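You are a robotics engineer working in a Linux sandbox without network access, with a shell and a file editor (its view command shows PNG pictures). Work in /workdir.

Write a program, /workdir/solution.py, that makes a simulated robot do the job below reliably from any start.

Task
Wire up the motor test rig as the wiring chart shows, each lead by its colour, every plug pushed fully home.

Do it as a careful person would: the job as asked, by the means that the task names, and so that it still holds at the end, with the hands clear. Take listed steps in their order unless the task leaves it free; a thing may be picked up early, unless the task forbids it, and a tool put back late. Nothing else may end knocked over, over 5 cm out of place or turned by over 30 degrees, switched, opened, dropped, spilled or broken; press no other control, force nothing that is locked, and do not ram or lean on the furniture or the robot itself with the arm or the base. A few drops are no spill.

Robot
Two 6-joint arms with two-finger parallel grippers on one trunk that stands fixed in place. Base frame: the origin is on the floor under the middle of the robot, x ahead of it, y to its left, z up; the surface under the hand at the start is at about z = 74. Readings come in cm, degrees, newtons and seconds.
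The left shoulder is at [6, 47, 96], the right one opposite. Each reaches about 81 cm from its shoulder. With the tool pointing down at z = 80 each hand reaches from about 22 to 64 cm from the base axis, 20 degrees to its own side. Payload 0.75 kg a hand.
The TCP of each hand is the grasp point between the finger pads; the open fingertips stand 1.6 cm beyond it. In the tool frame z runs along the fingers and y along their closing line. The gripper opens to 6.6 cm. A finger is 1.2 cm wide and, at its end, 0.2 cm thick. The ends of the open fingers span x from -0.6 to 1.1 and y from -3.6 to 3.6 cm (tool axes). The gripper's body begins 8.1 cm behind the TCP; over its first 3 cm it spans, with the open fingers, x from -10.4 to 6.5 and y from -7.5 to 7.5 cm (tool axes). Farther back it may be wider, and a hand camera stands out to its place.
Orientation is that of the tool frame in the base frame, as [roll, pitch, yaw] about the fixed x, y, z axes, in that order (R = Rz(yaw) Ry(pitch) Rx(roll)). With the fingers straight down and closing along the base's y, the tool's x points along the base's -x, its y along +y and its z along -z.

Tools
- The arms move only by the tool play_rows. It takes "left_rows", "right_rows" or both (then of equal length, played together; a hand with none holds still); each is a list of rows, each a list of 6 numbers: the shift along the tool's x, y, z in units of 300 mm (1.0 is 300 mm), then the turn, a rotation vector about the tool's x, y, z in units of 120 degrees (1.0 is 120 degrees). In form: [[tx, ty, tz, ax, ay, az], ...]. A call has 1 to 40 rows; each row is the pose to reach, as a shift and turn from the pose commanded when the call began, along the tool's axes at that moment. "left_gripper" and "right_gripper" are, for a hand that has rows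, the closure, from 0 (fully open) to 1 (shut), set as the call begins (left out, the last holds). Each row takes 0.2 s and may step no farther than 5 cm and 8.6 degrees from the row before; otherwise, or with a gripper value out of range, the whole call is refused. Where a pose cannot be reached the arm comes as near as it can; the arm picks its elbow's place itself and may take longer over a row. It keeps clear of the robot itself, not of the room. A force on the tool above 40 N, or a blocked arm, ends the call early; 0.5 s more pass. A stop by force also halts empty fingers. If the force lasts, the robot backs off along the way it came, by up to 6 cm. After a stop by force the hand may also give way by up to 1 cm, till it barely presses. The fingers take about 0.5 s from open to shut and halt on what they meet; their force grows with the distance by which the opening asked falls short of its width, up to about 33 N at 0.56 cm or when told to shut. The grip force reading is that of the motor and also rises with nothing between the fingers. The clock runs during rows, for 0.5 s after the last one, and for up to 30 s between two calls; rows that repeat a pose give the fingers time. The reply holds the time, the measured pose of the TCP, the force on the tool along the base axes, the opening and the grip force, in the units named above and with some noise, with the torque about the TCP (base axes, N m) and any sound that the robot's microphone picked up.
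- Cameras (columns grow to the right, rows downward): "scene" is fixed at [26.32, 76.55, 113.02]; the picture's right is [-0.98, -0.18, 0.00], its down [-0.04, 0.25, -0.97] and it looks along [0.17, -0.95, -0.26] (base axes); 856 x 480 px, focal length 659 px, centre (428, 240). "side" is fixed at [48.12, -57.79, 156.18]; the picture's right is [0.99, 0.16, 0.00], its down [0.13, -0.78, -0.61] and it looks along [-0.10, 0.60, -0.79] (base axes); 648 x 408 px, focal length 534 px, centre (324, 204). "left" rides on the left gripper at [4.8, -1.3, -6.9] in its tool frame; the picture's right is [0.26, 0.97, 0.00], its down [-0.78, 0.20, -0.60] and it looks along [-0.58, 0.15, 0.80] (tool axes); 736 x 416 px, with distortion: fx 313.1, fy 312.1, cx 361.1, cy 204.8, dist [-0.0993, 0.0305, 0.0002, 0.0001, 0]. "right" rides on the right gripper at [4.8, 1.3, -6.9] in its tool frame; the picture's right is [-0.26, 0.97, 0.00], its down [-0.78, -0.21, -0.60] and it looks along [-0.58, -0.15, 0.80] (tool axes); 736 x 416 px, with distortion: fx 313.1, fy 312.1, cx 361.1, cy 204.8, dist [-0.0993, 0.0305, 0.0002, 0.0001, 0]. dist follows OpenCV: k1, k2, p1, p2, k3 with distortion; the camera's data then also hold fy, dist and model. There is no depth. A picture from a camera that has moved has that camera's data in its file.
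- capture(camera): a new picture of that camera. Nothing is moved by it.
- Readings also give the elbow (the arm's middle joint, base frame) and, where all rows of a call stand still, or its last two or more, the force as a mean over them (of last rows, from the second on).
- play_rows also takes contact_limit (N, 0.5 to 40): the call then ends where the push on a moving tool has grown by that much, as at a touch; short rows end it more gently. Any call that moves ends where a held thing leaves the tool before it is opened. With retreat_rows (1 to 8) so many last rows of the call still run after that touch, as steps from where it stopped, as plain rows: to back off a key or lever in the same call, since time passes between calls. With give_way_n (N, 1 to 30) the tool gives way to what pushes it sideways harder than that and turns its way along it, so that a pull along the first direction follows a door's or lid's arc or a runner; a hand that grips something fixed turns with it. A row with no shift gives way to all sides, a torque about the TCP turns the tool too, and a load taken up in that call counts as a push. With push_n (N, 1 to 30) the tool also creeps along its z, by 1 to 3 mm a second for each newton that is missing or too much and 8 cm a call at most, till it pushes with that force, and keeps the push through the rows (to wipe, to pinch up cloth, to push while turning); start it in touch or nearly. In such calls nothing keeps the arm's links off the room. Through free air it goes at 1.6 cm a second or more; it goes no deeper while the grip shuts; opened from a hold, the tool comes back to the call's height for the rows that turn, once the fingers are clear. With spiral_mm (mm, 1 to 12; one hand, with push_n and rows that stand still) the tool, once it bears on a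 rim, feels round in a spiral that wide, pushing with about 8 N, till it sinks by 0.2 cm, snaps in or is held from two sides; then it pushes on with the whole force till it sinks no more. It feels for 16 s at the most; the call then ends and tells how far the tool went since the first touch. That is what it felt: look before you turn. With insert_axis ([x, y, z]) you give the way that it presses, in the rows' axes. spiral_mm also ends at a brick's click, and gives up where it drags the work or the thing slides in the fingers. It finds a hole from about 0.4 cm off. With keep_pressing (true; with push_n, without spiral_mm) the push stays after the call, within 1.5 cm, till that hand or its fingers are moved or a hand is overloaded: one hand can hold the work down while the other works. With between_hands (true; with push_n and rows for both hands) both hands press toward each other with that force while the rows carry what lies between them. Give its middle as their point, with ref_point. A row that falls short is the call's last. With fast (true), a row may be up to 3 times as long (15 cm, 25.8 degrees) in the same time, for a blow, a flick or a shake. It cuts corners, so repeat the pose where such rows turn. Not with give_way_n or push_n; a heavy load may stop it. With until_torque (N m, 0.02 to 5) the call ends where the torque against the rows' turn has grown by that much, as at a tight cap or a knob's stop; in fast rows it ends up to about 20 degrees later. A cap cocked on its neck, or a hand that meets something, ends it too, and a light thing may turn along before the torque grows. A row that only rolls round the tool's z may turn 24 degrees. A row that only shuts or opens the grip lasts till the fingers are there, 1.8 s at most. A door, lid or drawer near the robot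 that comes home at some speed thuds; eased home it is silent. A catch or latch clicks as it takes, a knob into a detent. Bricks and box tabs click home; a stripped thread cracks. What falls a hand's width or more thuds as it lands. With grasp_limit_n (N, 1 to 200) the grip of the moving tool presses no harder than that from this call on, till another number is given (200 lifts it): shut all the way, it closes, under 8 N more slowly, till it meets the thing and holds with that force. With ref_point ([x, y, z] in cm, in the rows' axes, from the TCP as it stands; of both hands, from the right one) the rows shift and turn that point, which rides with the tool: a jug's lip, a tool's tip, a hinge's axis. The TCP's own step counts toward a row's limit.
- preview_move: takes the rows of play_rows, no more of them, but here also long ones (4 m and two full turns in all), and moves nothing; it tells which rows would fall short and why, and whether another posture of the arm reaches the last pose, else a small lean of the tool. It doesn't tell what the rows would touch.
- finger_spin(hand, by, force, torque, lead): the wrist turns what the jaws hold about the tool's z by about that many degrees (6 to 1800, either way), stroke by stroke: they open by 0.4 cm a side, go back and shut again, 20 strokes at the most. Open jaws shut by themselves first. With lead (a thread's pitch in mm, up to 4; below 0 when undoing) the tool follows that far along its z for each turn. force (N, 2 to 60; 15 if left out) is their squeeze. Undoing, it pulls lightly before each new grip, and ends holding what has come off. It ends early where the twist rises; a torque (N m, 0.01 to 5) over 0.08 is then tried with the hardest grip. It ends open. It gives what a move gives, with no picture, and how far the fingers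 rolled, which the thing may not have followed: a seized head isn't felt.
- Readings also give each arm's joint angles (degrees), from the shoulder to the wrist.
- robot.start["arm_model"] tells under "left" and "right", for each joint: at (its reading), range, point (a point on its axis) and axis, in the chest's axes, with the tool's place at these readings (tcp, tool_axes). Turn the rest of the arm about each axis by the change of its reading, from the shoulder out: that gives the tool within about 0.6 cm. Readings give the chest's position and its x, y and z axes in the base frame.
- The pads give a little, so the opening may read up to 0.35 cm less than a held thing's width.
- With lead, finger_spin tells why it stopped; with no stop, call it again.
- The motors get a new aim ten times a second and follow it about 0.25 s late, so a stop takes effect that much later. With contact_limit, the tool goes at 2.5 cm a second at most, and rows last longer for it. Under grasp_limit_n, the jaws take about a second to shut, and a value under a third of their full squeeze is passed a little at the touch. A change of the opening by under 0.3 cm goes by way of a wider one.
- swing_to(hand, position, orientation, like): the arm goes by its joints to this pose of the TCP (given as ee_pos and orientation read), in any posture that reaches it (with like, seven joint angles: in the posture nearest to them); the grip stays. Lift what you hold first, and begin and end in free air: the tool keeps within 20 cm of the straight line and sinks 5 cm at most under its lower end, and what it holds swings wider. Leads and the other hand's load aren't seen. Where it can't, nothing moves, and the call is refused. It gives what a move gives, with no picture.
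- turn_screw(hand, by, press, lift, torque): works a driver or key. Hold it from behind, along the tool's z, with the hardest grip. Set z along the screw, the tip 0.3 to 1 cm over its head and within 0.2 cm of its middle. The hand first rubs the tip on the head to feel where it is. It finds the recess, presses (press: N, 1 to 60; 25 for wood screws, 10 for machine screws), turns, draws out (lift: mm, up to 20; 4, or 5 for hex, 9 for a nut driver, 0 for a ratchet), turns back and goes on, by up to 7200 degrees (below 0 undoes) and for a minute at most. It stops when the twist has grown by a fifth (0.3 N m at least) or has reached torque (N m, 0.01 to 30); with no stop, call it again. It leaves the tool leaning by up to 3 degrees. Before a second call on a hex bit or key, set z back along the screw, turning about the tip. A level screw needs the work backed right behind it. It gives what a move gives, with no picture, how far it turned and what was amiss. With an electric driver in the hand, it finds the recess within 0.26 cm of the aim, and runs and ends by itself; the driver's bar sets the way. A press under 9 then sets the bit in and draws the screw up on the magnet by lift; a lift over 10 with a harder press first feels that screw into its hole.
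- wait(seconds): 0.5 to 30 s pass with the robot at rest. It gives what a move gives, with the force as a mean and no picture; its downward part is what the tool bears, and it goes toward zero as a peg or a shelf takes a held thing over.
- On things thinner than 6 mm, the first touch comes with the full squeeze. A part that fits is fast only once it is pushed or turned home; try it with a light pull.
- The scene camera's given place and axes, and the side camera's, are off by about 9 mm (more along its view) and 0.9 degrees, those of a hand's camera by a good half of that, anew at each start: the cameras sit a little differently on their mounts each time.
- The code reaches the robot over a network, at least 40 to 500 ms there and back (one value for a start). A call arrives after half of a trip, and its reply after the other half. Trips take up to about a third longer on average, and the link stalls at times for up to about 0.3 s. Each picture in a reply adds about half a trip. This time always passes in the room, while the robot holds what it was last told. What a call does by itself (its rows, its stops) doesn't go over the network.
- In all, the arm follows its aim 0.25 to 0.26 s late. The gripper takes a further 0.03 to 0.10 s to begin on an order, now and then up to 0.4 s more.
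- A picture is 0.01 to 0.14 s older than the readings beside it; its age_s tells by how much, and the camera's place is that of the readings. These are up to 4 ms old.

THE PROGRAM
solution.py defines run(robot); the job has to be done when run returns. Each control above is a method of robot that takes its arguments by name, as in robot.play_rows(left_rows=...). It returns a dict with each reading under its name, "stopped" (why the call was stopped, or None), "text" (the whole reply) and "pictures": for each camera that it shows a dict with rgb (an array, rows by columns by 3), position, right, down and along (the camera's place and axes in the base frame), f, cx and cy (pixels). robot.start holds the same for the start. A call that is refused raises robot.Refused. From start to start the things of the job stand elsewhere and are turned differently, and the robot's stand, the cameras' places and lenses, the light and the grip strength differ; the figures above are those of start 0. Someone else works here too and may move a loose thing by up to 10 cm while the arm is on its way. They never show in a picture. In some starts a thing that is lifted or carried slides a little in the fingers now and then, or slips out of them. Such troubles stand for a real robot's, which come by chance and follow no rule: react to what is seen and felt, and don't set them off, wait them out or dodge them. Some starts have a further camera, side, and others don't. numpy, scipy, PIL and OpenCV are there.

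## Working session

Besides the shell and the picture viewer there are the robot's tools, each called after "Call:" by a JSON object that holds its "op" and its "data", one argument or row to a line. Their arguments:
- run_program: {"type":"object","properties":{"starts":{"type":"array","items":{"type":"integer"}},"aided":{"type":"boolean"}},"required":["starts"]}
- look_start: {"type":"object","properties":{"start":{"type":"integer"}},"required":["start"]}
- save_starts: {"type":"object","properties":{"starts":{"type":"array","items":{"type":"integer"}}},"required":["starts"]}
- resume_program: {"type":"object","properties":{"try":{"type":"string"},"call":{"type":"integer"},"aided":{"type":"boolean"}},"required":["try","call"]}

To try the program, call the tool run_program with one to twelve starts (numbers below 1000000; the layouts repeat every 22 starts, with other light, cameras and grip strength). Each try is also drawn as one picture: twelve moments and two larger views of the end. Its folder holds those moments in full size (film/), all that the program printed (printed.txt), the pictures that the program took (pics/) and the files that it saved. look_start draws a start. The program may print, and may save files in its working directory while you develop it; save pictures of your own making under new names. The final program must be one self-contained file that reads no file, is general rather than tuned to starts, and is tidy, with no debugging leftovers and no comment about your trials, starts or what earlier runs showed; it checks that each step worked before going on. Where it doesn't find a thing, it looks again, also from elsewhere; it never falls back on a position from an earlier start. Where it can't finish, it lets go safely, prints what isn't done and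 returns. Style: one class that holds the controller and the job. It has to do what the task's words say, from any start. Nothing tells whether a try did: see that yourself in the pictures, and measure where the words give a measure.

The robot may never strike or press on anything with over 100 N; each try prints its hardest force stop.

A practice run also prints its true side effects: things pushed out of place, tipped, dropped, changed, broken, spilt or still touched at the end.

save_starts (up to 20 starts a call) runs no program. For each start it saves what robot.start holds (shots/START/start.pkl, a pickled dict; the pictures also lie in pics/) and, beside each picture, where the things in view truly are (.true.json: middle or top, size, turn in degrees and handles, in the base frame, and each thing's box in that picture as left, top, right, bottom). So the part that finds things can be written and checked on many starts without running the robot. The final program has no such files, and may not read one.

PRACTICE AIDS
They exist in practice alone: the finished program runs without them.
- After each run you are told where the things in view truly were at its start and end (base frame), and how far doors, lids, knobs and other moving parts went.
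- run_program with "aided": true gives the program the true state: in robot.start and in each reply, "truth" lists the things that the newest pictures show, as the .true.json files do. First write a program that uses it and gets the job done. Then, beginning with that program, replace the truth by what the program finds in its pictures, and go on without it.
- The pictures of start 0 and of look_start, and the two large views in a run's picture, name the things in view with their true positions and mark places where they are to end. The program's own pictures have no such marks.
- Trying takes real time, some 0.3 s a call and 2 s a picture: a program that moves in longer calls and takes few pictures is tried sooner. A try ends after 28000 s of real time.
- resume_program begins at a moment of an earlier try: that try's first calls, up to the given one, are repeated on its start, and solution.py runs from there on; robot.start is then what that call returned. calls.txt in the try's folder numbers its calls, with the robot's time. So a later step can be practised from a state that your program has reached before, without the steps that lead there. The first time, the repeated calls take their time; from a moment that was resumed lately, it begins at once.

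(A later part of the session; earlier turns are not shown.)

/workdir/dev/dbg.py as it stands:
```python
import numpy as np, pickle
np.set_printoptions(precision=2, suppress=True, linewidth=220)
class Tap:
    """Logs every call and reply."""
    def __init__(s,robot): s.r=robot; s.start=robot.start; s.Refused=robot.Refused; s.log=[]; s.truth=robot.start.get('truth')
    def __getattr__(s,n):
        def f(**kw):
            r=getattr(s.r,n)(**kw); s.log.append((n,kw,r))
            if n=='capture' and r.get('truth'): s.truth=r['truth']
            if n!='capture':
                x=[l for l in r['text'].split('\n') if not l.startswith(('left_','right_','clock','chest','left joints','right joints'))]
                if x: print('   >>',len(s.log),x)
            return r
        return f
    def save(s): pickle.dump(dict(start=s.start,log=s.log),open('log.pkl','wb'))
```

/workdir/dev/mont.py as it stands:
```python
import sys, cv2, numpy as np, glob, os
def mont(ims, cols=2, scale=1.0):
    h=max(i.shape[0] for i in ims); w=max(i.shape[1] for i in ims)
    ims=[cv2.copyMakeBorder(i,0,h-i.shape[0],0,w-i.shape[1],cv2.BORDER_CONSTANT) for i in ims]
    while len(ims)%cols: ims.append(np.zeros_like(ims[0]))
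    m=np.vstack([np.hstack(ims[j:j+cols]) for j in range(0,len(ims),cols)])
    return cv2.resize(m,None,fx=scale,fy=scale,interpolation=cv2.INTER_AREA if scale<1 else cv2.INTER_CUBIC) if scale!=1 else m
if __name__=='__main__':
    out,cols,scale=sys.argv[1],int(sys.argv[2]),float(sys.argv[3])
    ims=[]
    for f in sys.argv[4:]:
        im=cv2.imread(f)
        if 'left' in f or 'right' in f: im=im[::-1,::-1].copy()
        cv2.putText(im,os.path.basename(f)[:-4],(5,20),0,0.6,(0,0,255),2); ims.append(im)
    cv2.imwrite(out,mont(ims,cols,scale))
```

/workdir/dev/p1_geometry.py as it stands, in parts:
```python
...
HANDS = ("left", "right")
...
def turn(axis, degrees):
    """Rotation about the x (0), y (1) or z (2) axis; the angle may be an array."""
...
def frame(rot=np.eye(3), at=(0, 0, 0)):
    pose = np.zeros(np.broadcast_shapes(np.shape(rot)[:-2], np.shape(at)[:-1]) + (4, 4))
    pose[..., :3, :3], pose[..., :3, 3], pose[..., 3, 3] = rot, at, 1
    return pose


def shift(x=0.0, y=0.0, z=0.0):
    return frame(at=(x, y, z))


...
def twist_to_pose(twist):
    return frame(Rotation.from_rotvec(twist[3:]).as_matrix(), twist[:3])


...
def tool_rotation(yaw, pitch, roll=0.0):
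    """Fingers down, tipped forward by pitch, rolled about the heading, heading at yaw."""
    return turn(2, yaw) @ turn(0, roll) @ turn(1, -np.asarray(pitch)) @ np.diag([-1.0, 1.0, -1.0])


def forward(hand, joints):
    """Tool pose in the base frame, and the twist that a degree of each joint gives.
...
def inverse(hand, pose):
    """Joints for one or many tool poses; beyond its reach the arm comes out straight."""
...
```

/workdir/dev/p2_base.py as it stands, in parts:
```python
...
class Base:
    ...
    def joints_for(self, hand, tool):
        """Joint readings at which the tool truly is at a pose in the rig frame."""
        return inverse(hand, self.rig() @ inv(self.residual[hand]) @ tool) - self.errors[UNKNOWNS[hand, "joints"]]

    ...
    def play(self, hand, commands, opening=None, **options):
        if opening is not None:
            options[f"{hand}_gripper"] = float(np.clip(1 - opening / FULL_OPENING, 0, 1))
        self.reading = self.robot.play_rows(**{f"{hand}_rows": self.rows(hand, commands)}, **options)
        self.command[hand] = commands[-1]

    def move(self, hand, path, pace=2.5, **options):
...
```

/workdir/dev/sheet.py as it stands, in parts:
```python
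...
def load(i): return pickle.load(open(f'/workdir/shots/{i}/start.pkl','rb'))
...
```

```bash
cd /workdir && ls runs/005_start0 runs/005_start0/pics | head -70 && cat runs/005_start0/printed.txt | cut -c1-260 | tail -70
```

```text
runs/005_start0:
calls.txt
film
film.png
log.pkl
pics
printed.txt
solution.py

runs/005_start0/pics:
000_left.json
000_left.png
000_right.json
000_right.png
000_scene.json
000_scene.png
000_side.json
000_side.png
002_left.json
002_left.png
005_left.json
005_left.png
007_left.json
007_left.png
012_left.json
012_left.png
016_left.json
016_left.png
019_left.json
019_left.png
021_left.json
021_left.png
024_left.json
024_left.png
027_left.json
027_left.png
033_left.json
033_left.png
039_left.json
039_left.png
041_left.json
041_left.png
043_left.json
043_left.png
046_left.json
046_left.png
048_left.json
048_left.png
050_left.json
050_left.png
052_left.json
052_left.png
055_left.json
055_left.png
057_left.json
057_left.png
059_left.json
059_left.png
063_left.json
063_left.png
065_left.json
065_left.png
066_scene.json
066_scene.png
go [-10.  18.  12.] err [-0.01 -0.06  0.11] [ 0.32  0.1  -0.18] lag [ 0.09  0.67  0.44  0.56 -0.26 -0.38] F [0.2, -3.8, 5.6] 6.6 0.2
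look 2 263 0.99 resid [ 0.   -0.    0.01] [(array([-7.3 ,  5.43,  0.6 ]), 90), (array([-3.7 ,  5.53,  0.6 ]), 90)]
go [-10.  20.   8.] err [-0.11 -0.24  0.36] [ 0.63 -0.01 -0.07] lag [ 0.16 -1.17  0.61  0.7  -0.76 -0.42] F [9.6, -10.0, -5.6] 3.21 0.1
look 4 146 0.96 resid [-0.02 -0.02  0.  ] [(array([-7.3 ,  5.43,  0.6 ]), 90), (array([-3.7 ,  5.53,  0.6 ]), 90)]
go [-8. 14.  8.] err [-0.06 -0.14 -0.05] [-0.09  0.34  0.34] lag [ 0.08  0.42  0.04  0.   -0.24  0.08] F [-8.3, 9.4, 1.6] 3.21 0.0
look 6 332 0.99 resid [ 0.03 -0.03  0.04] [(array([-7.3 ,  5.43,  0.6 ]), 90), (array([-3.7 ,  5.53,  0.6 ]), 90)]
go [-3.75  6.22  4.28] err [-0.02  0.12 -0.32] [ 0.31 -0.07 -0.07] lag [-0.01  0.24 -0.28  0.5  -0.03 -0.45] F [-17.1, 17.6, 2.5] 3.21 0.1
go [-3.75  6.22  4.28] err [ 0.17 -0.05  0.27] [ 0.1  -0.01  0.1 ] lag [-0.14 -1.35  0.64  0.43 -0.83 -0.42] F [-9.0, 11.0, -3.3] 3.21 0.1
go [-3.75  6.22  4.28] err [ 0.03 -0.04 -0.3 ] [-0.36  0.03 -0.25] lag [-0.03 -1.57  0.46  0.19 -0.17 -0.04] F [15.9, -16.5, -4.1] 3.21 0.1
look 10 193 0.96 resid [0.05 0.06 0.01] [(array([-7.3 ,  5.43,  0.6 ]), 90), (array([-3.7 ,  5.53,  0.6 ]), 90)]
go [-3.75  6.22  1.78] err [-0.27  0.17 -0.03] [ 0.21  0.37 -0.23] lag [ 0.07  0.69 -0.39  0.06 -0.15  0.26] F [-7.6, 7.4, 4.2] 3.21 0.0
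go [-3.75  6.22  1.78] err [-0.01 -0.2  -0.01] [ 0.   -0.17  0.15] lag [ 0.18  0.39  0.15  0.13 -0.24  0.23] F [2.0, -2.2, 3.4] 3.21 0.0
go [-3.75  6.22  1.78] err [-0.01 -0.07 -0.03] [-0.11  0.03  0.15] lag [ 0.27 -1.27  0.61  0.27 -0.19  0.28] F [12.3, -13.8, -4.7] 3.21 0.1
look 14 148 0.98 resid [-0.    0.   -0.01] [(array([-7.3 ,  5.43,  0.6 ]), 90), (array([-3.7 ,  5.53,  0.6 ]), 90)]
closed 1.04 32.5
look 16 85 0.93 resid [-0.   -0.01 -0.01] [(array([-7.3 ,  5.43,  0.6 ]), 90), (array([-3.8 ,  5.53,  0.7 ]), 90)]
hold [-0.15 -0.06  1.09]
go [-3.75  6.22  6.78] err [-0.19  0.22 -1.13] [ 0.79  1.05 -0.24] lag [ 0.25 -2.46  0.55  0.11 -0.56 -0.28] F [-2.7, 1.1, -7.5] 1.03 33.2
look 18 134 0.94 resid [0.06 0.06 0.02] [(array([-7.3 ,  5.43,  0.6 ]), 90), (array([-3.9 ,  5.93,  4.7 ]), 89)]
go [-3.75 22.04  6.99] err [ 0.14 -0.17  0.76] [ 0.94 -0.32 -0.75] lag [-0.2  -1.54  0.57  0.68 -0.27 -0.39] F [12.2, -13.1, -4.8] 1.04 33.1
look 20 111 0.92 resid [-0.04  0.05 -0.03] [(array([-7.3 ,  5.43,  0.6 ]), 90), (array([-3.2 , 21.73,  6.8 ]), 91)]
go [ 0.25 30.04  4.99] err [-0.08 -0.04 -0.05] [ 0.31 -0.09  0.29] lag [ 0.27 -1.44  0.23  0.61  0.25  0.09] F [10.5, -11.0, -5.9] 1.04 33.3
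go [ 0.25 30.04  4.99] err [-0.19  0.11 -0.12] [ 0.04  0.54 -0.21] lag [ 0.16  0.45 -0.01  0.97  0.23 -0.96] F [-8.6, 5.3, 2.2] 1.04 33.0
look 23 14 0.32 resid [ 0. -0.  0.] [(array([-7.3 ,  5.43,  0.6 ]), 90), (array([ 0.4 , 30.13,  3.8 ]), 90)]
go [ 2.25 30.04  4.99] err [-0.18  0.23 -0.08] [-0.07  0.23  0.49] lag [ 0.14  0.69 -0.58  1.08  0.39 -0.53] F [-11.0, 8.4, 2.8] 1.03 32.8
go [ 2.25 30.04  4.99] err [-0.09 -0.   -0.05] [-0.09  0.17  0.23] lag [-0.13  0.67 -0.61  1.19  0.25 -0.78] F [-8.4, 8.2, 3.0] 1.03 32.9
go [ 2.25 30.04  4.99] err [-0.05 -0.01 -0.03] [-0.08  0.07  0.22] lag [ 0.21  0.64 -0.61  1.17  0.14 -0.92] F [-5.0, 3.7, 3.1] 1.03 32.8
go [ 2.25 30.04  4.99] err [ 0.07 -0.04  0.05] [-0.09 -0.2  -0.24] lag [ 0.27  0.59 -0.48  0.8   0.07 -0.32] F [-10.9, 7.5, 3.6] 1.03 33.3
look 28 59 0.89 resid [-0.07  0.06 -0.13] [(array([-7.3 ,  5.43,  0.6 ]), 90), (array([ 2.6 , 30.03,  3.9 ]), 90)]
go [ 2.85 30.04  4.99] err [0.08 0.01 0.06] [-0.11 -0.12 -0.13] lag [ 0.28  0.65 -0.46  0.59  0.11 -0.05] F [-11.3, 8.8, 1.9] 1.03 33.0
go [ 2.85 30.04  4.99] err [-0.    0.14 -0.09] [-0.17  0.17 -0.21] lag [0.15 0.58 0.21 0.66 0.01 0.01] F [3.0, -4.1, 3.2] 1.03 32.7
go [ 2.85 30.04  4.99] err [-0.08 -0.01 -0.1 ] [-0.07  0.23  0.61] lag [-0.09 -1.54  0.23  1.37 -0.13 -0.7 ] F [6.7, -3.7, -8.0] 1.03 33.2
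go [ 2.85 30.04  4.99] err [-0.03  0.07 -0.07] [-0.1   0.14  0.33] lag [ 0.23 -1.59  0.19  1.43 -0.19 -1.11] F [5.3, -5.0, -6.8] 1.03 32.8
look 33 63 0.9 resid [-0.03  0.07 -0.09] [(array([-7.3 ,  5.43,  0.6 ]), 90), (array([ 3.3 , 30.03,  4.  ]), 90)]
push 0.0 tip [-0.04  0.11  0.27] lag [ 0.27 -1.07 -0.13  1.23 -0.14 -0.86] F [-4.9, 2.9, -5.4] 1.03
look 35 75 0.87 resid [-0.03  0.07 -0.09] [(array([-7.3 ,  5.43,  0.6 ]), 90), (array([ 3.7 , 30.13,  4.3 ]), 91)]
push -0.4 tip [0.17 0.12 0.39] lag [ 0.33 -0.58 -0.88  1.05  0.45 -0.33] F [-13.7, 6.3, -2.3] 1.03
look 37 80 0.89 resid [-0.04  0.05 -0.07] [(array([-7.3 ,  5.43,  0.6 ]), 90), (array([ 3.9 , 30.03,  4.4 ]), 91)]
push -0.8 tip [0.12 0.07 0.53] lag [ 0.68 -0.08 -1.24  1.55 -0.29 -0.19] F [-25.2, 13.2, -0.1] 1.03
look 39 82 0.88 resid [ 0.01  0.04 -0.07] [(array([-7.3 ,  5.43,  0.6 ]), 90), (array([ 3.9 , 30.03,  4.6 ]), 90)]
push -1.2 tip [0.21 0.02 0.53] lag [ 0.95  0.2  -1.71  1.47 -0.36  0.33] F [-31.2, 15.8, 4.1] 1.03
look 41 83 0.89 resid [-0.02  0.04 -0.06] [(array([-7.3 ,  5.43,  0.6 ]), 90), (array([ 3.9 , 29.93,  4.6 ]), 90)]
   >> 42 ['stops so far: 1, the hardest at 40 N', 'stopped in row 2 (left hand): the force on the tool passed its limit at 40 N (the readings are from after the stop); the commanded pose is now the measured one']
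push -1.6 tip [ 0.14 -0.16  0.35] lag [ 1.37  0.22 -1.82  2.07 -1.01  0.37] F [7.0, -5.4, 0.5] 1.04
look 43 82 0.89 resid [ 0.01  0.05 -0.06] [(array([-7.3 ,  5.43,  0.6 ]), 90), (array([ 3.9 , 29.83,  4.5 ]), 91)]
   >> 44 ['stops so far: 1, the hardest at 40 N']
push -2.0 tip [ 0.17 -0.14  0.34] lag [ 1.54  0.71 -2.76  1.91 -0.64  0.55] F [-11.7, 6.0, 0.7] 1.03
look 45 82 0.89 resid [ 0.    0.04 -0.06] [(array([-7.3 ,  5.43,  0.6 ]), 90), (array([ 3.9 , 29.83,  4.5 ]), 91)]
   >> 46 ['stops so far: 1, the hardest at 40 N']
push -2.4 tip [ 0.2  -0.19  0.38] lag [ 1.77  1.08 -3.2   2.24 -0.95  0.65] F [-22.9, 11.7, 3.3] 1.03
look 47 83 0.88 resid [-0.01  0.06 -0.06] [(array([-7.3 ,  5.43,  0.6 ]), 90), (array([ 3.9 , 29.73,  4.5 ]), 90)]
   >> 48 ['stops so far: 1, the hardest at 40 N']
push -2.8 tip [ 0.21 -0.32  0.16] lag [ 2.06  1.06 -3.42  2.66 -1.32  0.61] F [-27.8, 13.9, 5.4] 1.03
look 49 78 0.92 resid [-0.01  0.05 -0.05] [(array([-7.3 ,  5.43,  0.6 ]), 90), (array([ 3.9 , 29.63,  4.3 ]), 90)]
   >> 50 ['stops so far: 1, the hardest at 40 N']
push -3.2 tip [ 0.29 -0.34 -0.16] lag [ 2.25  0.98 -3.86  2.65 -1.23  0.94] F [-35.5, 14.9, 4.8] 1.04
look 51 68 0.87 resid [-0.03  0.05 -0.03] [(array([-7.3 ,  5.43,  0.6 ]), 90), (array([ 3.9 , 29.63,  4.1 ]), 94)]
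   >> 52 ['stops so far: 1, the hardest at 40 N']
   >> 53 ['stops so far: 1, the hardest at 40 N']
look 54 60 1.0 resid [-0.    0.05 -0.05] [(array([-7.3 ,  5.43,  0.6 ]), 90), (array([ 2.1 , 28.73,  0.6 ]), 90)]
   >> 55 ['stops so far: 1, the hardest at 40 N']
go [-0.42 29.25  7.85] err [-1.6  -0.44 -0.38] [-0.44  1.77  0.84] lag [ 1.34 -1.   -1.02  1.66 -0.96  0.61] F [12.4, -8.1, -5.9] 3.06 0.0
look 56 103 0.94 resid [ 0.03  0.05 -0.  ] [(array([-7.3 ,  5.43,  0.6 ]), 90), (array([ 2.1 , 28.73,  0.6 ]), 90)]
```

View /workdir/start0/pics/000_side.png

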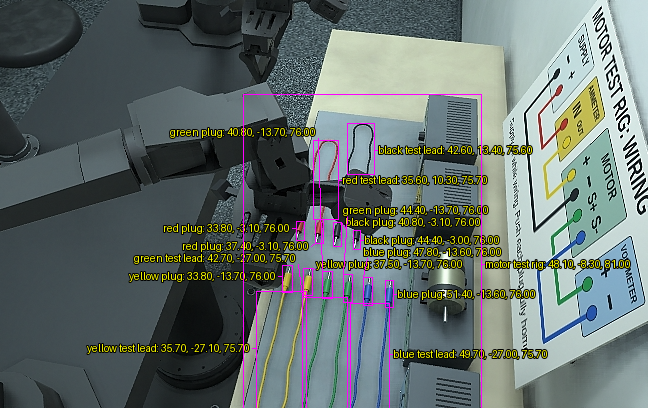

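```bash
cd /workdir && P=runs/005_start0/pics; python3 dev/mont.py v/a.png 2 1.0 $P/019_left.png $P/027_left.png $P/033_left.png $P/039_left.png $P/043_left.png $P/059_left.png; cat runs/005_start0/calls.txt | cut -c1-150 | head -70
```

```text
1 3.1 s play_rows
2 3.3 s capture
3 6.6 s play_rows
4 6.7 s capture
5 9.4 s play_rows
6 9.5 s capture
7 11.5 s play_rows
8 12.5 s play_rows
9 13.6 s play_rows
10 13.7 s capture
11 15.2 s play_rows
12 16.4 s play_rows
13 17.4 s play_rows
14 17.5 s capture
15 19.5 s play_rows
16 19.6 s capture
17 21.7 s play_rows
18 21.9 s capture
19 26.4 s play_rows
20 26.6 s capture
21 28.4 s play_rows
22 29.4 s play_rows
23 29.5 s capture
24 31.4 s play_rows
25 32.5 s play_rows
26 33.5 s play_rows
27 34.5 s play_rows
28 34.6 s capture
29 36.2 s play_rows
30 37.2 s play_rows
31 38.2 s play_rows
32 39.3 s play_rows
33 39.4 s capture
34 40.9 s play_rows
35 41.0 s capture
36 42.4 s play_rows
37 42.5 s capture
38 43.8 s play_rows
39 44.0 s capture
40 45.1 s play_rows
41 45.3 s capture
42 46.5 s play_rows
43 46.7 s capture
44 48.0 s play_rows
45 48.1 s capture
46 49.3 s play_rows
47 49.4 s capture
48 50.7 s play_rows
49 50.8 s capture
50 52.0 s play_rows
51 52.2 s capture
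52 53.5 s play_rows
53 55.1 s play_rows
54 55.2 s capture
55 56.7 s play_rows
56 56.8 s capture
57 57.1 s capture
```

View /workdir/v/a.png

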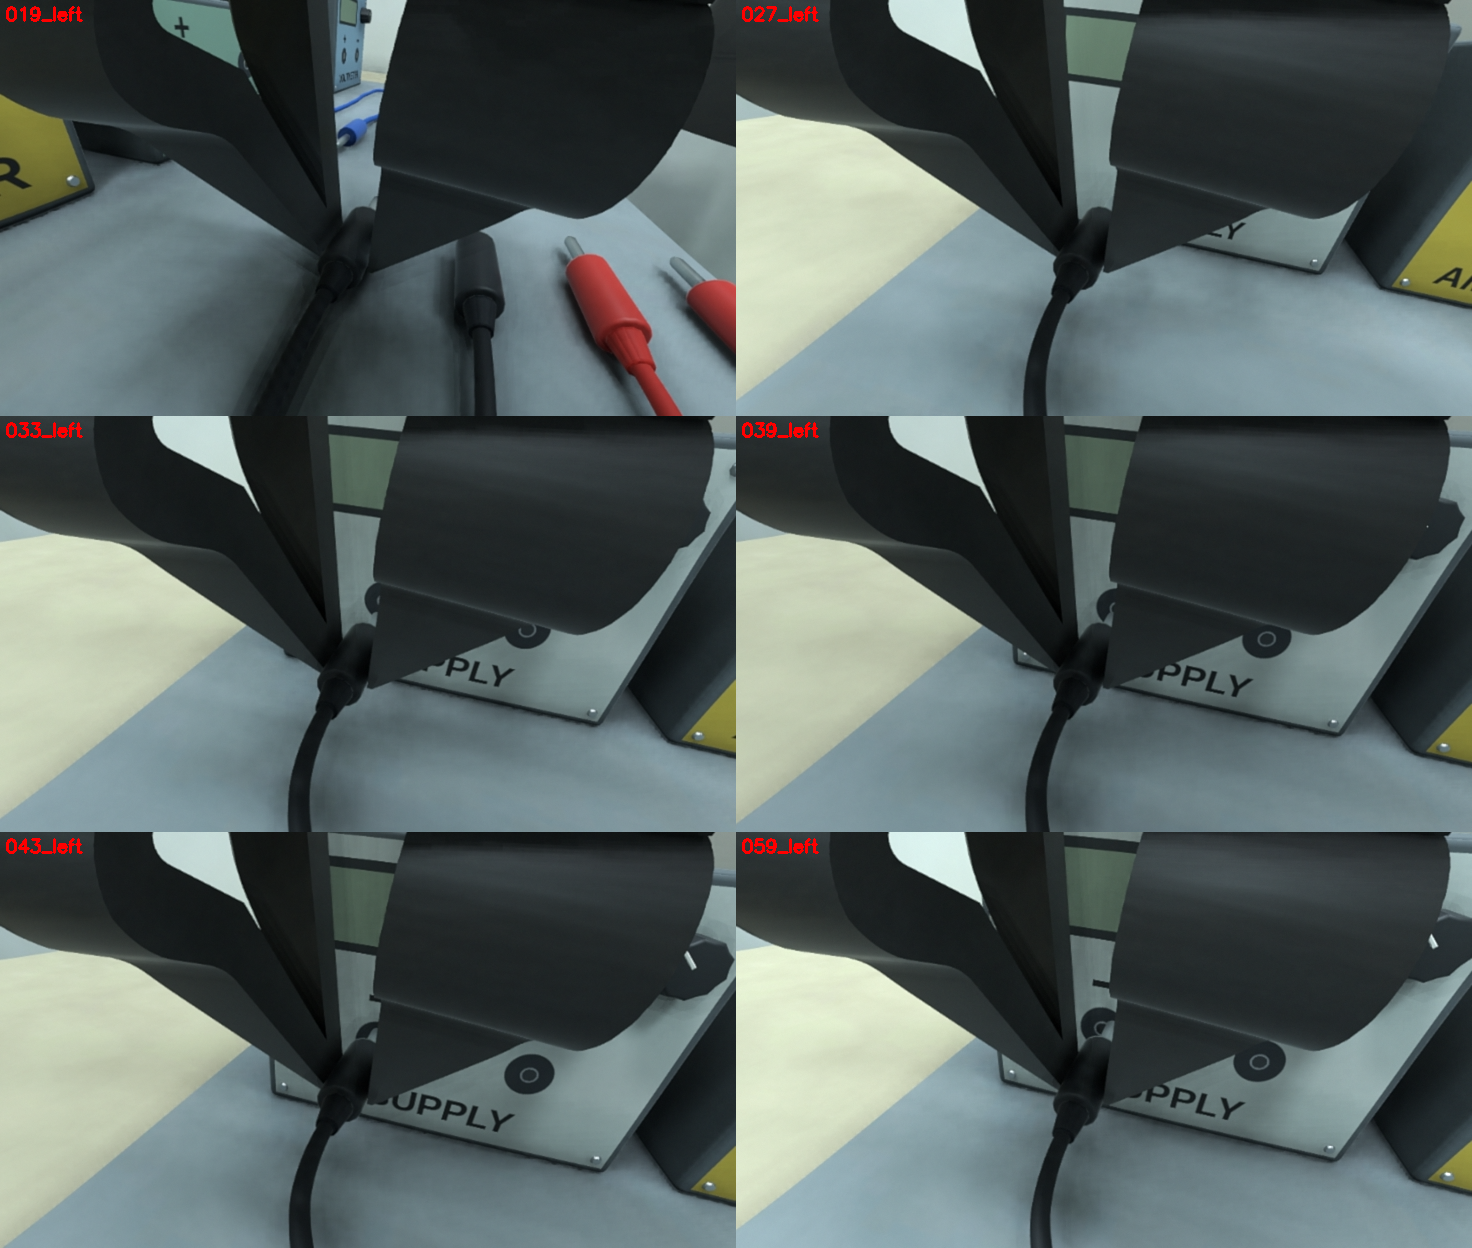

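```bash
cd /workdir && cat > dev/fr3.py <<'EOF'
import sys; sys.path.insert(0,'/workdir/dev')
from p1_geometry import *
import pickle
np.set_printoptions(precision=2, suppress=True, linewidth=220)
def pose(r,h): return frame(Rotation.from_euler("xyz", r[f"{h}_orientation"], degrees=True).as_matrix(), r[f"{h}_ee_pos"])
for run in sys.argv[1:]:
    L=pickle.load(open(run+'/log.pkl','rb'))
    for h in HANDS:
        C=pose(L['start'],h); q0=inverse(h,C); rowsout=[]
        for n,kw,r in L['log']:
            if n!='play_rows' or f'{h}_rows' not in kw: continue
            row=np.array(kw[f'{h}_rows'][-1]); C=C@twist_to_pose(row*np.r_[[30]*3,[np.radians(120)]*3])
            M=pose(r,h); q=inverse(h,M)
            if r['stopped']: C=M
            c=inverse(h,C); _,tw=forward(h,q); tw=np.degrees(tw)
            F=np.array(r[f'{h}_wrist_force']); Tq=np.array(r[f'{h}_torque'])+np.cross(M[:3,3]/100,F)
            tau=tw[:3].T/100@F+tw[3:].T@Tq
            print(h,'q',np.round(q,0),'dq',q-q0,'lag',c-q,'tau',tau); q0=q
            rowsout.append((c-q,tau))
        if rowsout:
            a=np.array(rowsout)
            for j in range(6):
                p=np.polyfit(a[:,0,j],a[:,1,j],1); print(j,p,np.std(np.polyval(p,a[:,0,j])-a[:,1,j])/abs(p[0]))
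EOF
python3 dev/fr3.py runs/005_start0; python3 - <<'EOF'
import pickle
L=pickle.load(open('/workdir/runs/005_start0/log.pkl','rb'))
print(L['log'][16][2]['text']); print({k:v for k,v in L['log'][16][2].items() if k not in('text','truth')})
EOF
```

```text
left q [-58. -54.  84.  28.  49. -74.] dq [  3.51   4.09  30.81  27.64 -46.44 -12.93] lag [ 0.09  0.67  0.44  0.56 -0.26 -0.38] tau [-0.96 -2.7  -2.5   0.1  -0.53 -0.06]
left q [-45. -57. 101. -33.  20.  15.] dq [ 12.56  -3.    17.55 -61.12 -29.52  89.1 ] lag [ 0.16 -1.17  0.61  0.7  -0.76 -0.42] tau [ 0.14  1.24 -3.25 -0.14 -1.39  0.09]
left q [-49. -46.  80. -11.  34.  33.] dq [ -3.91  10.46 -21.04  22.58  14.26  18.4 ] lag [ 0.08  0.42  0.04  0.   -0.24  0.08] tau [-0.33  0.66  3.77  0.19  2.07  0.06]
left q [-48. -23.  45. -17.  52.  54.] dq [  1.    22.79 -35.22  -6.02  17.76  20.55] lag [-0.01  0.24 -0.28  0.5  -0.03 -0.45] tau [-1.61  2.39  6.06  0.26  4.21  0.06]
left q [-48. -23.  44. -16.  53.  53.] dq [-0.04  0.01 -1.23  0.58  1.01 -0.57] lag [-0.14 -1.35  0.64  0.43 -0.83 -0.42] tau [-0.14  4.08  4.88  0.4   2.49  0.  ]
left q [-48. -23.  45. -16.  51.  53.] dq [-0.23  0.03  1.1   0.17 -1.46 -0.35] lag [-0.03 -1.57  0.46  0.19 -0.17 -0.04] tau [ 1.39 -1.06 -4.99 -0.03 -3.75  0.04]
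left q [-48. -21.  45. -17.  50.  55.] dq [-0.12  2.07  0.1  -0.94 -1.16  1.45] lag [ 0.07  0.69 -0.39  0.06 -0.15  0.26] tau [-1.09 -0.17  2.2   0.03  2.2   0.08]
left q [-48. -21.  43. -17.  50.  55.] dq [ 0.    0.75 -1.4  -0.21  0.12  0.33] lag [ 0.18  0.39  0.15  0.13 -0.24  0.23] tau [ 0.02 -2.34 -1.68 -0.11 -0.36  0.05]
left q [-48. -21.  44. -17.  50.  55.] dq [ 0.02 -0.21  0.39  0.24 -0.14 -0.08] lag [ 0.27 -1.27  0.61  0.27 -0.19  0.28] tau [ 0.86 -0.72 -4.07 -0.25 -3.29 -0.05]
left q [-48. -21.  44. -17.  50.  55.] dq [ 0.03 -0.12  0.29 -0.05 -0.15  0.09] lag [ 0.24 -1.14  0.32  0.32 -0.03  0.19] tau [ 0.33 -4.03 -6.81 -0.47 -4.18  0.04]
left q [-48. -24.  43. -16.  56.  52.] dq [ 0.12 -3.57 -1.21  1.5   5.8  -2.55] lag [ 0.25 -2.46  0.55  0.11 -0.56 -0.28] tau [-0.82  4.71  2.95  0.06  0.57 -0.03]
left q [-50. -48.  83.  33.  41. -68.] dq [  -1.59  -23.15   40.36   48.64  -15.08 -120.39] lag [-0.2  -1.54  0.57  0.68 -0.27 -0.39] tau [-0.6   0.48 -4.55  0.43 -2.66 -0.1 ]
left q [-39. -48.  91.  35.  31. -61.] dq [ 11.08  -0.68   7.97   1.66 -10.01   7.27] lag [ 0.27 -1.44  0.23  0.61  0.25  0.09] tau [-1.63  0.93 -3.71  0.08 -2.13 -0.08]
left q [-39. -48.  91.  34.  31. -60.] dq [ 0.14  0.03 -0.09 -0.92  0.54  0.43] lag [ 0.16  0.45 -0.01  0.97  0.23 -0.96] tau [-0.22  0.18  2.91 -0.31  1.18  0.08]
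left q [-37. -46.  87.  32.  32. -56.] dq [ 1.65  2.03 -3.85 -1.45  0.99  4.03] lag [ 0.14  0.69 -0.58  1.08  0.39 -0.53] tau [ 0.67  0.44  4.08 -0.31  1.97  0.06]
left q [-37. -46.  87.  32.  32. -57.] dq [-0.2   0.25 -0.54 -0.01  0.3  -0.36] lag [-0.13  0.67 -0.61  1.19  0.25 -0.78] tau [ 1.54  0.44  3.63 -0.26  2.22 -0.07]
left q [-37. -46.  87.  32.  32. -57.] dq [ 0.    0.01 -0.03  0.14 -0.04 -0.12] lag [ 0.21  0.64 -0.61  1.17  0.14 -0.92] tau [ 0.54 -0.28  1.75 -0.21  1.34 -0.08]
left q [-37. -46.  87.  33.  32. -57.] dq [-0.    0.02 -0.13  0.35 -0.03 -0.73] lag [ 0.27  0.59 -0.48  0.8   0.07 -0.32] tau [ 0.46  0.14  3.82 -0.49  2.01 -0.05]
left q [-36. -45.  85.  32.  33. -56.] dq [ 0.59  0.63 -1.63 -1.06  0.43  1.61] lag [ 0.28  0.65 -0.46  0.59  0.11 -0.05] tau [ 0.78  0.84  4.36 -0.32  2.04  0.07]
left q [-36. -45.  85.  31.  33. -56.] dq [ 0.13  0.05  0.18 -0.28 -0.04  0.21] lag [0.15 0.58 0.21 0.66 0.01 0.01] tau [-0.94 -2.08 -2.44  0.24 -0.73  0.05]
left q [-37. -45.  85.  31.  33. -55.] dq [-0.17  0.03 -0.05 -0.13  0.03  0.77] lag [-0.09 -1.54  0.23  1.37 -0.13 -0.7 ] tau [ 0.07  2.79 -0.58 -0.03 -1.09 -0.06]
left q [-36. -45.  85.  31.  33. -55.] dq [ 0.09 -0.05  0.06  0.13 -0.06 -0.3 ] lag [ 0.23 -1.59  0.19  1.43 -0.19 -1.11] tau [-0.81  2.33 -0.7  -0.22 -1.13 -0.09]
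left q [-36. -45.  85.  31.  33. -55.] dq [ 0.26 -0.04 -0.6  -0.23  0.23  0.5 ] lag [ 0.27 -1.07 -0.13  1.23 -0.14 -0.86] tau [-0.11  3.38  3.45 -0.41  0.87  0.05]
left q [-36. -45.  84.  31.  33. -54.] dq [ 0.22 -0.01 -0.22 -0.28 -0.21  0.22] lag [ 0.33 -0.58 -0.88  1.05  0.45 -0.33] tau [-0.83  3.18  5.9  -0.83  2.17  0.04]
left q [-36. -45.  84.  30.  34. -54.] dq [-0.04  0.03 -0.65 -0.94  1.09  0.6 ] lag [ 0.68 -0.08 -1.24  1.55 -0.29 -0.19] tau [-0.7   4.12 10.22 -1.34  4.49  0.07]
left q [-36. -45.  83.  30.  34. -54.] dq [ 0.01  0.16 -0.4  -0.39  0.4   0.23] lag [ 0.95  0.2  -1.71  1.47 -0.36  0.33] tau [-1.04  2.81 11.18 -1.5   5.33  0.03]
left q [-36. -45.  82.  29.  35. -53.] dq [-0.12  0.51 -0.89 -1.02  0.96  0.7 ] lag [0. 0. 0. 0. 0. 0.] tau [-0.47 -1.35 -3.14  0.22 -1.37 -0.06]
left q [-36. -45.  82.  28.  35. -52.] dq [ 0.08 -0.01 -0.01 -0.26 -0.02  0.47] lag [ 0.19  0.49 -0.9  -0.1   0.36  0.13] tau [-0.44  1.39  4.33 -0.57  1.94  0.03]
left q [-36. -44.  82.  28.  36. -52.] dq [ 0.05  0.15 -0.57 -0.76  0.68  0.63] lag [ 0.44  0.85 -1.29  0.3   0.02  0.17] tau [-0.79  1.79  7.96 -1.05  3.88  0.01]
left q [-36. -44.  81.  27.  37. -51.] dq [-0.02  0.55 -0.82 -0.85  0.7   0.78] lag [ 0.75  0.83 -1.46  0.79 -0.38  0.08] tau [-1.05  1.77  9.47 -1.28  4.95  0.03]
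left q [-36. -43.  80.  26.  37. -51.] dq [ 0.08  0.63 -0.6  -0.39  0.31  0.31] lag [ 0.95  0.74 -1.85  0.84 -0.32  0.35] tau [-2.66  3.03 11.97 -1.81  5.84  0.05]
left q [-37. -43.  82.  24.  38. -51.] dq [-1.25  0.08  1.65 -2.09  0.61 -0.31] lag [-0.15 -0.29  0.14 -0.02  0.37 -0.11] tau [-0.19 -0.49 -3.45  0.27 -2.11 -0.04]
left q [-37. -43.  82.  25.  38. -51.] dq [-0.1  -0.05  0.17  0.29  0.09 -0.36] lag [-0.05 -0.24 -0.03 -0.32  0.28  0.25] tau [-0.75  0.06 -2.84  0.19 -2.05  0.05]
left q [-40. -51.  87.  23.  42. -51.] dq [-2.99 -7.34  4.59 -1.96  4.82  0.1 ] lag [-0.04 -1.07  0.06 -0.67  0.47  0.39] tau [-0.05  0.64 -3.98  0.53 -2.85  0.08]
0 [-1.36 -0.06] 0.567213554251939
1 [-0.52  0.71] 3.746629998251912
2 [-6.12  0.31] 0.44974650930712023
3 [-0.52  0.04] 0.9407063568525157
4 [-1.34  0.57] 1.9859519624835482
5 [0.05 0.02] 1.1681888766473607
clock: 21.7
left_ee_pos: [44.02, -2.08, 80.45]
left_orientation: [177.3, 20.8, 86.0]
left_wrist_force: [-2.7, 1.1, -7.5]
left_torque: [-0.3, -0.18, 0.09]
left_grip_width: 1.03
left_gripper_force: 33.2
left_joint angles: [48.2, 54.4, 0.0, 54.1, 15.5, 55.7, -52.4]
left_elbow: [24.68, 26.2, 108.39]
right_ee_pos: [37.01, -27.8, 107.1]
right_orientation: [-179.8, -0.5, -180.0]
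right_wrist_force: [0.4, 0.7, 0.2]
right_torque: [-0.07, 0.08, 0.01]
right_grip_width: 6.61
right_gripper_force: 0.0
right_joint angles: [31.7, 1.4, 0.0, 86.2, 0.1, 92.9, 31.6]
right_elbow: [11.61, -43.24, 126.01]
left joints allow a turn about the tool's z of: [120.0, -220.0]
chest position: [0.01, -0.01, 96.01]
chest axes: [[1.0, 0.0, 0.0], [0.0, 1.0, 0.0], [0.0, 0.0, 1.0]]
{'stopped': None, 'clock': 21.7, 'left_ee_pos': [44.02, -2.08, 80.45], 'left_orientation': [177.3, 20.8, 86.0], 'left_wrist_force': [-2.7, 1.1, -7.5], 'left_torque': [-0.3, -0.18, 0.09], 'left_grip_width': 1.03, 'left_gripper_force': 33.2, 'left_joint angles': [48.2, 54.4, 0.0, 54.1, 15.5, 55.7, -52.4], 'left_elbow': [24.68, 26.2, 108.39], 'right_ee_pos': [37.01, -27.8, 107.1], 'right_orientation': [-179.8, -0.5, -180.0], 'right_wrist_force': [0.4, 0.7, 0.2], 'right_torque': [-0.07, 0.08, 0.01], 'right_grip_width': 6.61, 'right_gripper_force': 0.0, 'right_joint angles': [31.7, 1.4, 0.0, 86.2, 0.1, 92.9, 31.6], 'right_elbow': [11.61, -43.24, 126.01], "left joints allow a turn about the tool's z of": [120.0, -220.0], 'chest position': [0.01, -0.01, 96.01], 'chest axes': [[1.0, 0.0, 0.0], [0.0, 1.0, 0.0], [0.0, 0.0, 1.0]], 'pictures': {}}
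```

```bash
cd /workdir && python3 dev/fr3.py runs/004_start0 | cut -c1-200 | head -60; python3 - <<'EOF'
import pickle
L=pickle.load(open('/workdir/runs/005_start0/log.pkl','rb'))
import pprint; pprint.pprint(L['start']['arm_model']['left'],width=200,compact=True)
EOF
```

```text
{'at': [61.1, 21.12, 0.0, 63.96, -0.05, 95.73, 61.02],
 'axis': [[0.0, 0.0, -1.0], [0.8755, 0.4832, 0.0], [0.0, 0.0, 0.0], [0.8755, 0.4832, 0.0], [-0.4814, 0.8723, -0.0859], [0.8755, 0.4833, 0.0009], [0.006, -0.0127, 0.9999]],
 'point': [[6.0, 47.0, -4.81], [6.0, 47.0, 0.0], [6.0, 47.0, 0.0], [13.91, 32.67, 25.84], [23.54, 15.23, 27.56], [28.35, 6.51, 28.42], [28.29, 6.64, 17.94]],
 'range': [[-175.0, 175.0], [-104.0, 70.0], [0.0, 0.0], [2.0, 178.0], [-175.0, 175.0], [-105.0, 126.0], [-175.0, 175.0]],
 'slides': [False, False, False, False, False, False, False],
 'tcp': [28.24, 6.76, 8.44],
 'tool_axes': [[-1.0, 0.0006, 0.0052], [0.0006, 0.9999, 0.0127], [-0.0052, 0.0127, -0.9999]]}Traceback (most recent call last):
  File "/workdir/dev/fr3.py", line 10, in <module>
    for n,kw,r in L['log']:
        ^^^^^^
ValueError: too many values to unpack (expected 3)
```

```bash
cd /workdir && cat > dev/fr4.py <<'EOF'
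import sys; sys.path.insert(0,'/workdir/dev')
from p1_geometry import *
import pickle
np.set_printoptions(precision=2, suppress=True, linewidth=220)
def pose(r,h): return frame(Rotation.from_euler("xyz", r[f"{h}_orientation"], degrees=True).as_matrix(), r[f"{h}_ee_pos"])
L=pickle.load(open('runs/005_start0/log.pkl','rb')); h='left'
C=pose(L['start'],h); D=[]
for i,(n,kw,r) in enumerate(L['log']):
    if n!='play_rows': continue
    row=np.array(kw[f'{h}_rows'][-1]); C=C@twist_to_pose(row*np.r_[[30]*3,[np.radians(120)]*3])
    M=pose(r,h); q=inverse(h,M)
    if r['stopped']: C=M
    c=inverse(h,C); _,tw=forward(h,q); tw=np.degrees(tw)
    F=np.array(r[f'{h}_wrist_force']); T=np.array(r[f'{h}_torque'])
    W=M[:3,3]-20*M[:3,2]
    t_tcp=tw[:3].T/100@F+tw[3:].T@(T+np.cross(M[:3,3]/100,F))
    t_w=tw[:3].T/100@F+tw[3:].T@(np.cross(W/100,F))
    t_T=tw[3:].T@T
    ep=C[:3,3]-M[:3,3]; er=np.degrees(Rotation.from_matrix(C[:3,:3]@M[:3,:3].T).as_rotvec())
    print(i+1,len(kw[f'{h}_rows']),'lag',c-q,'tw',t_w[:3],'tT',t_T[3:],'ep',ep,'er',er,'F',F)
    D.append(np.r_[i+1,c-q,t_tcp,t_w[:3],t_T[3:]])
D=np.array(D); s=(D[:,0]>=21)&(D[:,0]<=40)
X=np.c_[D[s,1:7],np.ones(s.sum())]
for name,Y in (('tcp',D[s,7:13]),('wrist',D[s,13:19])):
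    B=np.linalg.lstsq(X,Y,rcond=None)[0]; print(name); print(B.T); print((X@B-Y).std(0),Y.std(0))
EOF
python3 dev/fr4.py
```

```text
1 11 lag [ 0.09  0.67  0.44  0.56 -0.26 -0.38] tw [-0.82 -2.15 -1.95] tT [-0.11  0.34 -0.06] ep [ 0.02  0.31 -0.73] er [0.81 0.11 0.05] F [ 0.2 -3.8  5.6]
3 10 lag [ 0.16 -1.17  0.61  0.7  -0.76 -0.42] tw [-0.11  2.77 -1.72] tT [0.09 0.41 0.09] ep [0.27 0.21 0.7 ] er [-0.38 -1.22  0.33] F [  9.6 -10.   -5.6]
5 7 lag [ 0.08  0.42  0.04  0.   -0.24  0.08] tw [-0.04 -1.4   1.7 ] tT [ 0.08 -0.12  0.06] ep [ 0.04  0.09 -0.38] er [0.2  0.1  0.04] F [-8.3  9.4  1.6]
7 6 lag [-0.01  0.24 -0.28  0.5  -0.03 -0.45] tw [-0.5  -1.68  2.  ] tT [ 0.09 -0.34  0.06] ep [ 0.14  0.04 -0.13] er [ 0.25 -0.22  0.24] F [-17.1  17.6   2.5]
8 2 lag [-0.14 -1.35  0.64  0.43 -0.83 -0.42] tw [0.38 1.61 2.4 ] tT [-0.06 -0.36  0.  ] ep [ 0.22 -0.22  1.14] er [-0.82 -1.21  0.32] F [-9.  11.  -3.3]
9 2 lag [-0.03 -1.57  0.46  0.19 -0.17 -0.04] tw [ 0.48  2.57 -1.36] tT [0.04 0.38 0.04] ep [ 0.2  -0.18  1.43] er [-0.82 -0.98 -0.02] F [ 15.9 -16.5  -4.1]
11 4 lag [ 0.07  0.69 -0.39  0.06 -0.15  0.26] tw [-0.42 -2.26  0.11] tT [0.13 0.38 0.08] ep [ 0.1   0.05 -0.51] er [ 0.17 -0.04 -0.15] F [-7.6  7.4  4.2]
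12 2 lag [ 0.18  0.39  0.15  0.13 -0.24  0.23] tw [ 0.02 -1.94 -1.29] tT [0.08 0.38 0.05] ep [ 0.1   0.25 -0.5 ] er [ 0.33  0.01 -0.02] F [ 2.  -2.2  3.4]
13 2 lag [ 0.27 -1.27  0.61  0.27 -0.19  0.28] tw [-0.    2.47 -0.88] tT [-0.11 -0.04 -0.05] ep [0.39 0.12 1.01] er [-0.43 -0.86 -0.04] F [ 12.3 -13.8  -4.7]
15 5 lag [ 0.24 -1.14  0.32  0.32 -0.03  0.19] tw [-0.59  0.1  -2.68] tT [0.08 0.29 0.04] ep [0.41 0.06 1.03] er [-0.43 -0.86 -0.04] F [ 15.2 -18.6  -0.6]
17 7 lag [ 0.25 -2.46  0.55  0.11 -0.56 -0.28] tw [-0.72  4.14  2.38] tT [-0.09 -0.35 -0.03] ep [ 0.62 -0.19  2.39] er [-1.73 -1.65  0.62] F [-2.7  1.1 -7.5]
19 19 lag [-0.2  -1.54  0.57  0.68 -0.27 -0.39] tw [ 0.38  3.07 -1.96] tT [-0.13  0.36 -0.1 ] ep [ 0.02 -0.16  1.15] er [-0.79 -1.13 -0.37] F [ 12.2 -13.1  -4.8]
21 5 lag [ 0.27 -1.44  0.23  0.61  0.25  0.09] tw [-0.86  2.85 -1.79] tT [-0.09  0.45 -0.08] ep [0.35 0.19 1.15] er [-0.16 -1.12 -0.11] F [ 10.5 -11.   -5.9]
22 2 lag [ 0.16  0.45 -0.01  0.97  0.23 -0.96] tw [-0.51 -1.17  1.57] tT [ 0.1  -0.36  0.08] ep [ 0.09  0.33 -0.32] er [ 0.6  -0.02  0.45] F [-8.6  5.3  2.2]
24 6 lag [ 0.14  0.69 -0.58  1.08  0.39 -0.53] tw [ 0.05 -1.55  2.1 ] tT [ 0.08 -0.34  0.06] ep [ 0.32  0.21 -0.25] er [ 0.79 -0.23  0.07] F [-11.    8.4   2.8]
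25 2 lag [-0.13  0.67 -0.61  1.19  0.25 -0.78] tw [ 0.65 -1.59  1.6 ] tT [-0.09  0.17 -0.07] ep [ 0.25 -0.06 -0.2 ] er [ 0.6  -0.41 -0.11] F [-8.4  8.2  3. ]
26 2 lag [ 0.21  0.64 -0.61  1.17  0.14 -0.92] tw [-0.03 -1.51  0.52] tT [-0.11  0.38 -0.08] ep [ 0.43  0.17 -0.17] er [ 0.42 -0.47  0.32] F [-5.   3.7  3.1]
27 2 lag [ 0.27  0.59 -0.48  0.8   0.07 -0.32] tw [-0.26 -1.9   1.77] tT [-0.09 -0.1  -0.05] ep [ 0.35  0.21 -0.22] er [ 0.46 -0.25  0.07] F [-10.9   7.5   3.6]
29 3 lag [ 0.28  0.65 -0.46  0.59  0.11 -0.05] tw [ 0.16 -1.22  2.3 ] tT [ 0.09 -0.42  0.07] ep [ 0.3   0.23 -0.31] er [ 0.54 -0.07 -0.01] F [-11.3   8.8   1.9]
30 2 lag [0.15 0.58 0.21 0.66 0.01 0.01] tw [-0.68 -1.31 -1.67] tT [0.07 0.38 0.05] ep [-0.07  0.36 -0.57] er [ 0.88  0.34 -0.28] F [ 3.  -4.1  3.2]
31 2 lag [-0.09 -1.54  0.23  1.37 -0.13 -0.7 ] tw [0.45 3.75 0.38] tT [-0.05 -0.17 -0.06] ep [ 0.38 -0.13  1.39] er [-0.35 -1.76 -0.39] F [ 6.7 -3.7 -8. ]
32 2 lag [ 0.23 -1.59  0.19  1.43 -0.19 -1.11] tw [-0.39  3.21  0.17] tT [-0.1  -0.06 -0.09] ep [0.57 0.08 1.46] er [-0.6  -1.9   0.22] F [ 5.3 -5.  -6.8]
34 2 lag [ 0.27 -1.07 -0.13  1.23 -0.14 -0.86] tw [-0.25  2.26  2.33] tT [ 0.08 -0.3   0.05] ep [0.61 0.08 1.15] er [-0.43 -1.62  0.2 ] F [-4.9  2.9 -5.4]
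36 2 lag [ 0.33 -0.58 -0.88  1.05  0.45 -0.33] tw [-1.32  0.61  3.33] tT [ 0.06 -0.26  0.04] ep [0.8  0.09 1.05] er [ 0.   -1.45  0.15] F [-13.7   6.3  -2.3]
38 2 lag [ 0.68 -0.08 -1.24  1.55 -0.29 -0.19] tw [-1.86 -0.83  5.27] tT [ 0.04 -0.15  0.07] ep [1.23 0.15 0.89] er [-0.08 -1.94 -0.22] F [-25.2  13.2  -0.1]
40 2 lag [ 0.95  0.2  -1.71  1.47 -0.36  0.33] tw [-2.5  -2.94  5.43] tT [ 0.05 -0.17  0.03] ep [1.54 0.21 0.89] er [-0.05 -2.09 -0.39] F [-31.2  15.8   4.1]
42 2 lag [0. 0. 0. 0. 0. 0.] tw [-0.11  0.05 -1.74] tT [-0.08  0.26 -0.06] ep [0. 0. 0.] er [0. 0. 0.] F [ 7.  -5.4  0.5]
44 2 lag [ 0.19  0.49 -0.9  -0.1   0.36  0.13] tw [-0.92 -0.72  2.22] tT [ 0.04 -0.2   0.03] ep [ 0.37 -0.01 -0.  ] er [ 0.02 -0.09  0.28] F [-11.7   6.    0.7]
46 2 lag [ 0.44  0.85 -1.29  0.3   0.02  0.17] tw [-1.82 -2.33  3.84] tT [ 0.06 -0.26  0.01] ep [ 0.73  0.04 -0.07] er [ 0.02 -0.48  0.11] F [-22.9  11.7   3.3]
48 2 lag [ 0.75  0.83 -1.46  0.79 -0.38  0.08] tw [-2.34 -3.45  4.25] tT [ 0.02 -0.02  0.03] ep [1.1  0.17 0.1 ] er [-0.1  -1.09  0.06] F [-27.8  13.9   5.4]
50 2 lag [ 0.95  0.74 -1.85  0.84 -0.32  0.35] tw [-4.04 -3.3   5.63] tT [ 0.14 -0.17  0.05] ep [1.42 0.22 0.39] er [-0.18 -1.47  0.02] F [-35.5  14.9   4.8]
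52 2 lag [-0.15 -0.29  0.14 -0.02  0.37 -0.11] tw [ 0.35  1.61 -1.36] tT [-0.04 -0.23 -0.04] ep [-0.15 -0.    0.17] er [0.13 0.1  0.09] F [ 9.2 -6.  -3. ]
53 4 lag [-0.05 -0.24 -0.03 -0.32  0.28  0.25] tw [-0.08  1.98 -0.91] tT [ 0.05 -0.38  0.05] ep [-0.06 -0.04  0.19] er [-0.05  0.11  0.02] F [ 7.6 -6.  -3.9]
55 3 lag [-0.04 -1.07  0.06 -0.67  0.47  0.39] tw [ 0.8   3.45 -1.17] tT [ 0.1  -0.35  0.08] ep [-0.08 -0.11  0.8 ] er [-0.58 -0.14  0.14] F [12.4 -8.1 -5.9]
tcp
[[-4.35  0.02 -2.27 -2.39 -2.45 -1.24  2.21]
 [-0.88 -1.9  -3.22 -1.26 -1.43 -1.18  0.93]
 [ 1.19 -0.07 -7.22 -1.65 -2.49 -2.29  0.68]
 [-0.64  0.09  0.64 -0.03  0.08  0.16  0.13]
 [ 0.08  0.44 -3.36 -0.7  -1.36 -0.82  0.42]
 [ 0.19  0.05  0.08  0.1   0.11  0.04 -0.11]]
[0.26 0.61 1.33 0.12 0.45 0.05] [0.85 1.68 4.09 0.48 2.02 0.06]
wrist
[[-3.87 -0.15 -1.05 -1.91 -1.77 -0.88  1.81]
 [-1.68 -2.24  0.06 -0.79 -0.37 -0.39  0.78]
 [ 0.39 -0.41 -3.94 -1.17 -1.43 -1.49  0.54]
 [ 0.23  0.05  0.11  0.14  0.15  0.06 -0.14]
 [-0.14  0.07  0.31  0.36  0.12  0.37 -0.12]
 [ 0.19  0.05  0.08  0.1   0.11  0.04 -0.11]]
[0.24 0.27 0.83 0.07 0.26 0.05] [0.85 2.11 2.06 0.08 0.28 0.06]
```

```bash
cd /workdir && cat > solution.py <<'EOF'
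import sys; sys.path.insert(0,'/workdir/dev')
from p2_base import *
from dbg import Tap
def run(robot):
    robot=Tap(robot)
    try: job(robot)
    finally: robot.save()
def job(robot):
    b=Base(robot); t=[x for x in robot.start['truth'] if 'rig' in x['name']][0]
    G=frame(turn(2,t['yaw']+90),t['centre'][:2]+[75.4]); b.rig_guess=G; h='left'
    b.move(h,[b.joints_for(h,frame(tool_rotation(0,25),(-4,9,10)))])
    def step(dp=(0,0,0),dq=None,n=2):
        c=b.command[h]+dq if dq is not None else inverse(h,shift(*dp)@forward(h,b.command[h])[0])
        b.play(h,[c]*n)
    for d in ((0,0,1),(0,0,-1),(1,0,0),(-1,0,0)):
        for i in range(7): step(np.array(d)*.35)
    for d in ((0,0,2),(0,0,-2),(2,0,0),(-2,0,0)):
        step(d); robot.wait(seconds=.5); robot.wait(seconds=3); step()
    for j in range(6):
        for s in (-1,1):
            step(dq=np.eye(6)[j]*s*2.5); step()
EOF
cat > dev/fr5.py <<'EOF'
import sys; sys.path.insert(0,'/workdir/dev')
from p1_geometry import *
import pickle
np.set_printoptions(precision=2, suppress=True, linewidth=220, sign=' ', floatmode='fixed')
def pose(r,h): return frame(Rotation.from_euler("xyz", r[f"{h}_orientation"], degrees=True).as_matrix(), r[f"{h}_ee_pos"])
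L=pickle.load(open(sys.argv[1]+'/log.pkl','rb')); h=sys.argv[2] if len(sys.argv)>2 else 'left'
C=pose(L['start'],h); q0=c0=inverse(h,C)
for i,(n,kw,r) in enumerate(L['log']):
    if n=='capture': continue
    if n=='play_rows' and f'{h}_rows' in kw: row=np.array(kw[f'{h}_rows'][-1]); C=C@twist_to_pose(row*np.r_[[30]*3,[np.radians(120)]*3])
    M=pose(r,h); q=inverse(h,M)
    if r['stopped']: C=M
    c=inverse(h,C); _,tw=forward(h,q); tw=np.degrees(tw)
    F=np.array(r[f'{h}_wrist_force']); T=np.array(r[f'{h}_torque'])
    W=M[:3,3]-20*M[:3,2]
    t_w=tw[:3].T/100@F+tw[3:].T@(np.cross(W/100,F)); t_T=tw[3:].T@T
    print('%2d'%(i+1),n[:4],'%5.1f'%r['clock'],'dc',c-c0,'dq',q-q0,'lag',c-q,'tau',np.r_[t_w[:3],t_T[3:]]); q0=q; c0=c
print(q)
EOF
```

```text
(no output)
```

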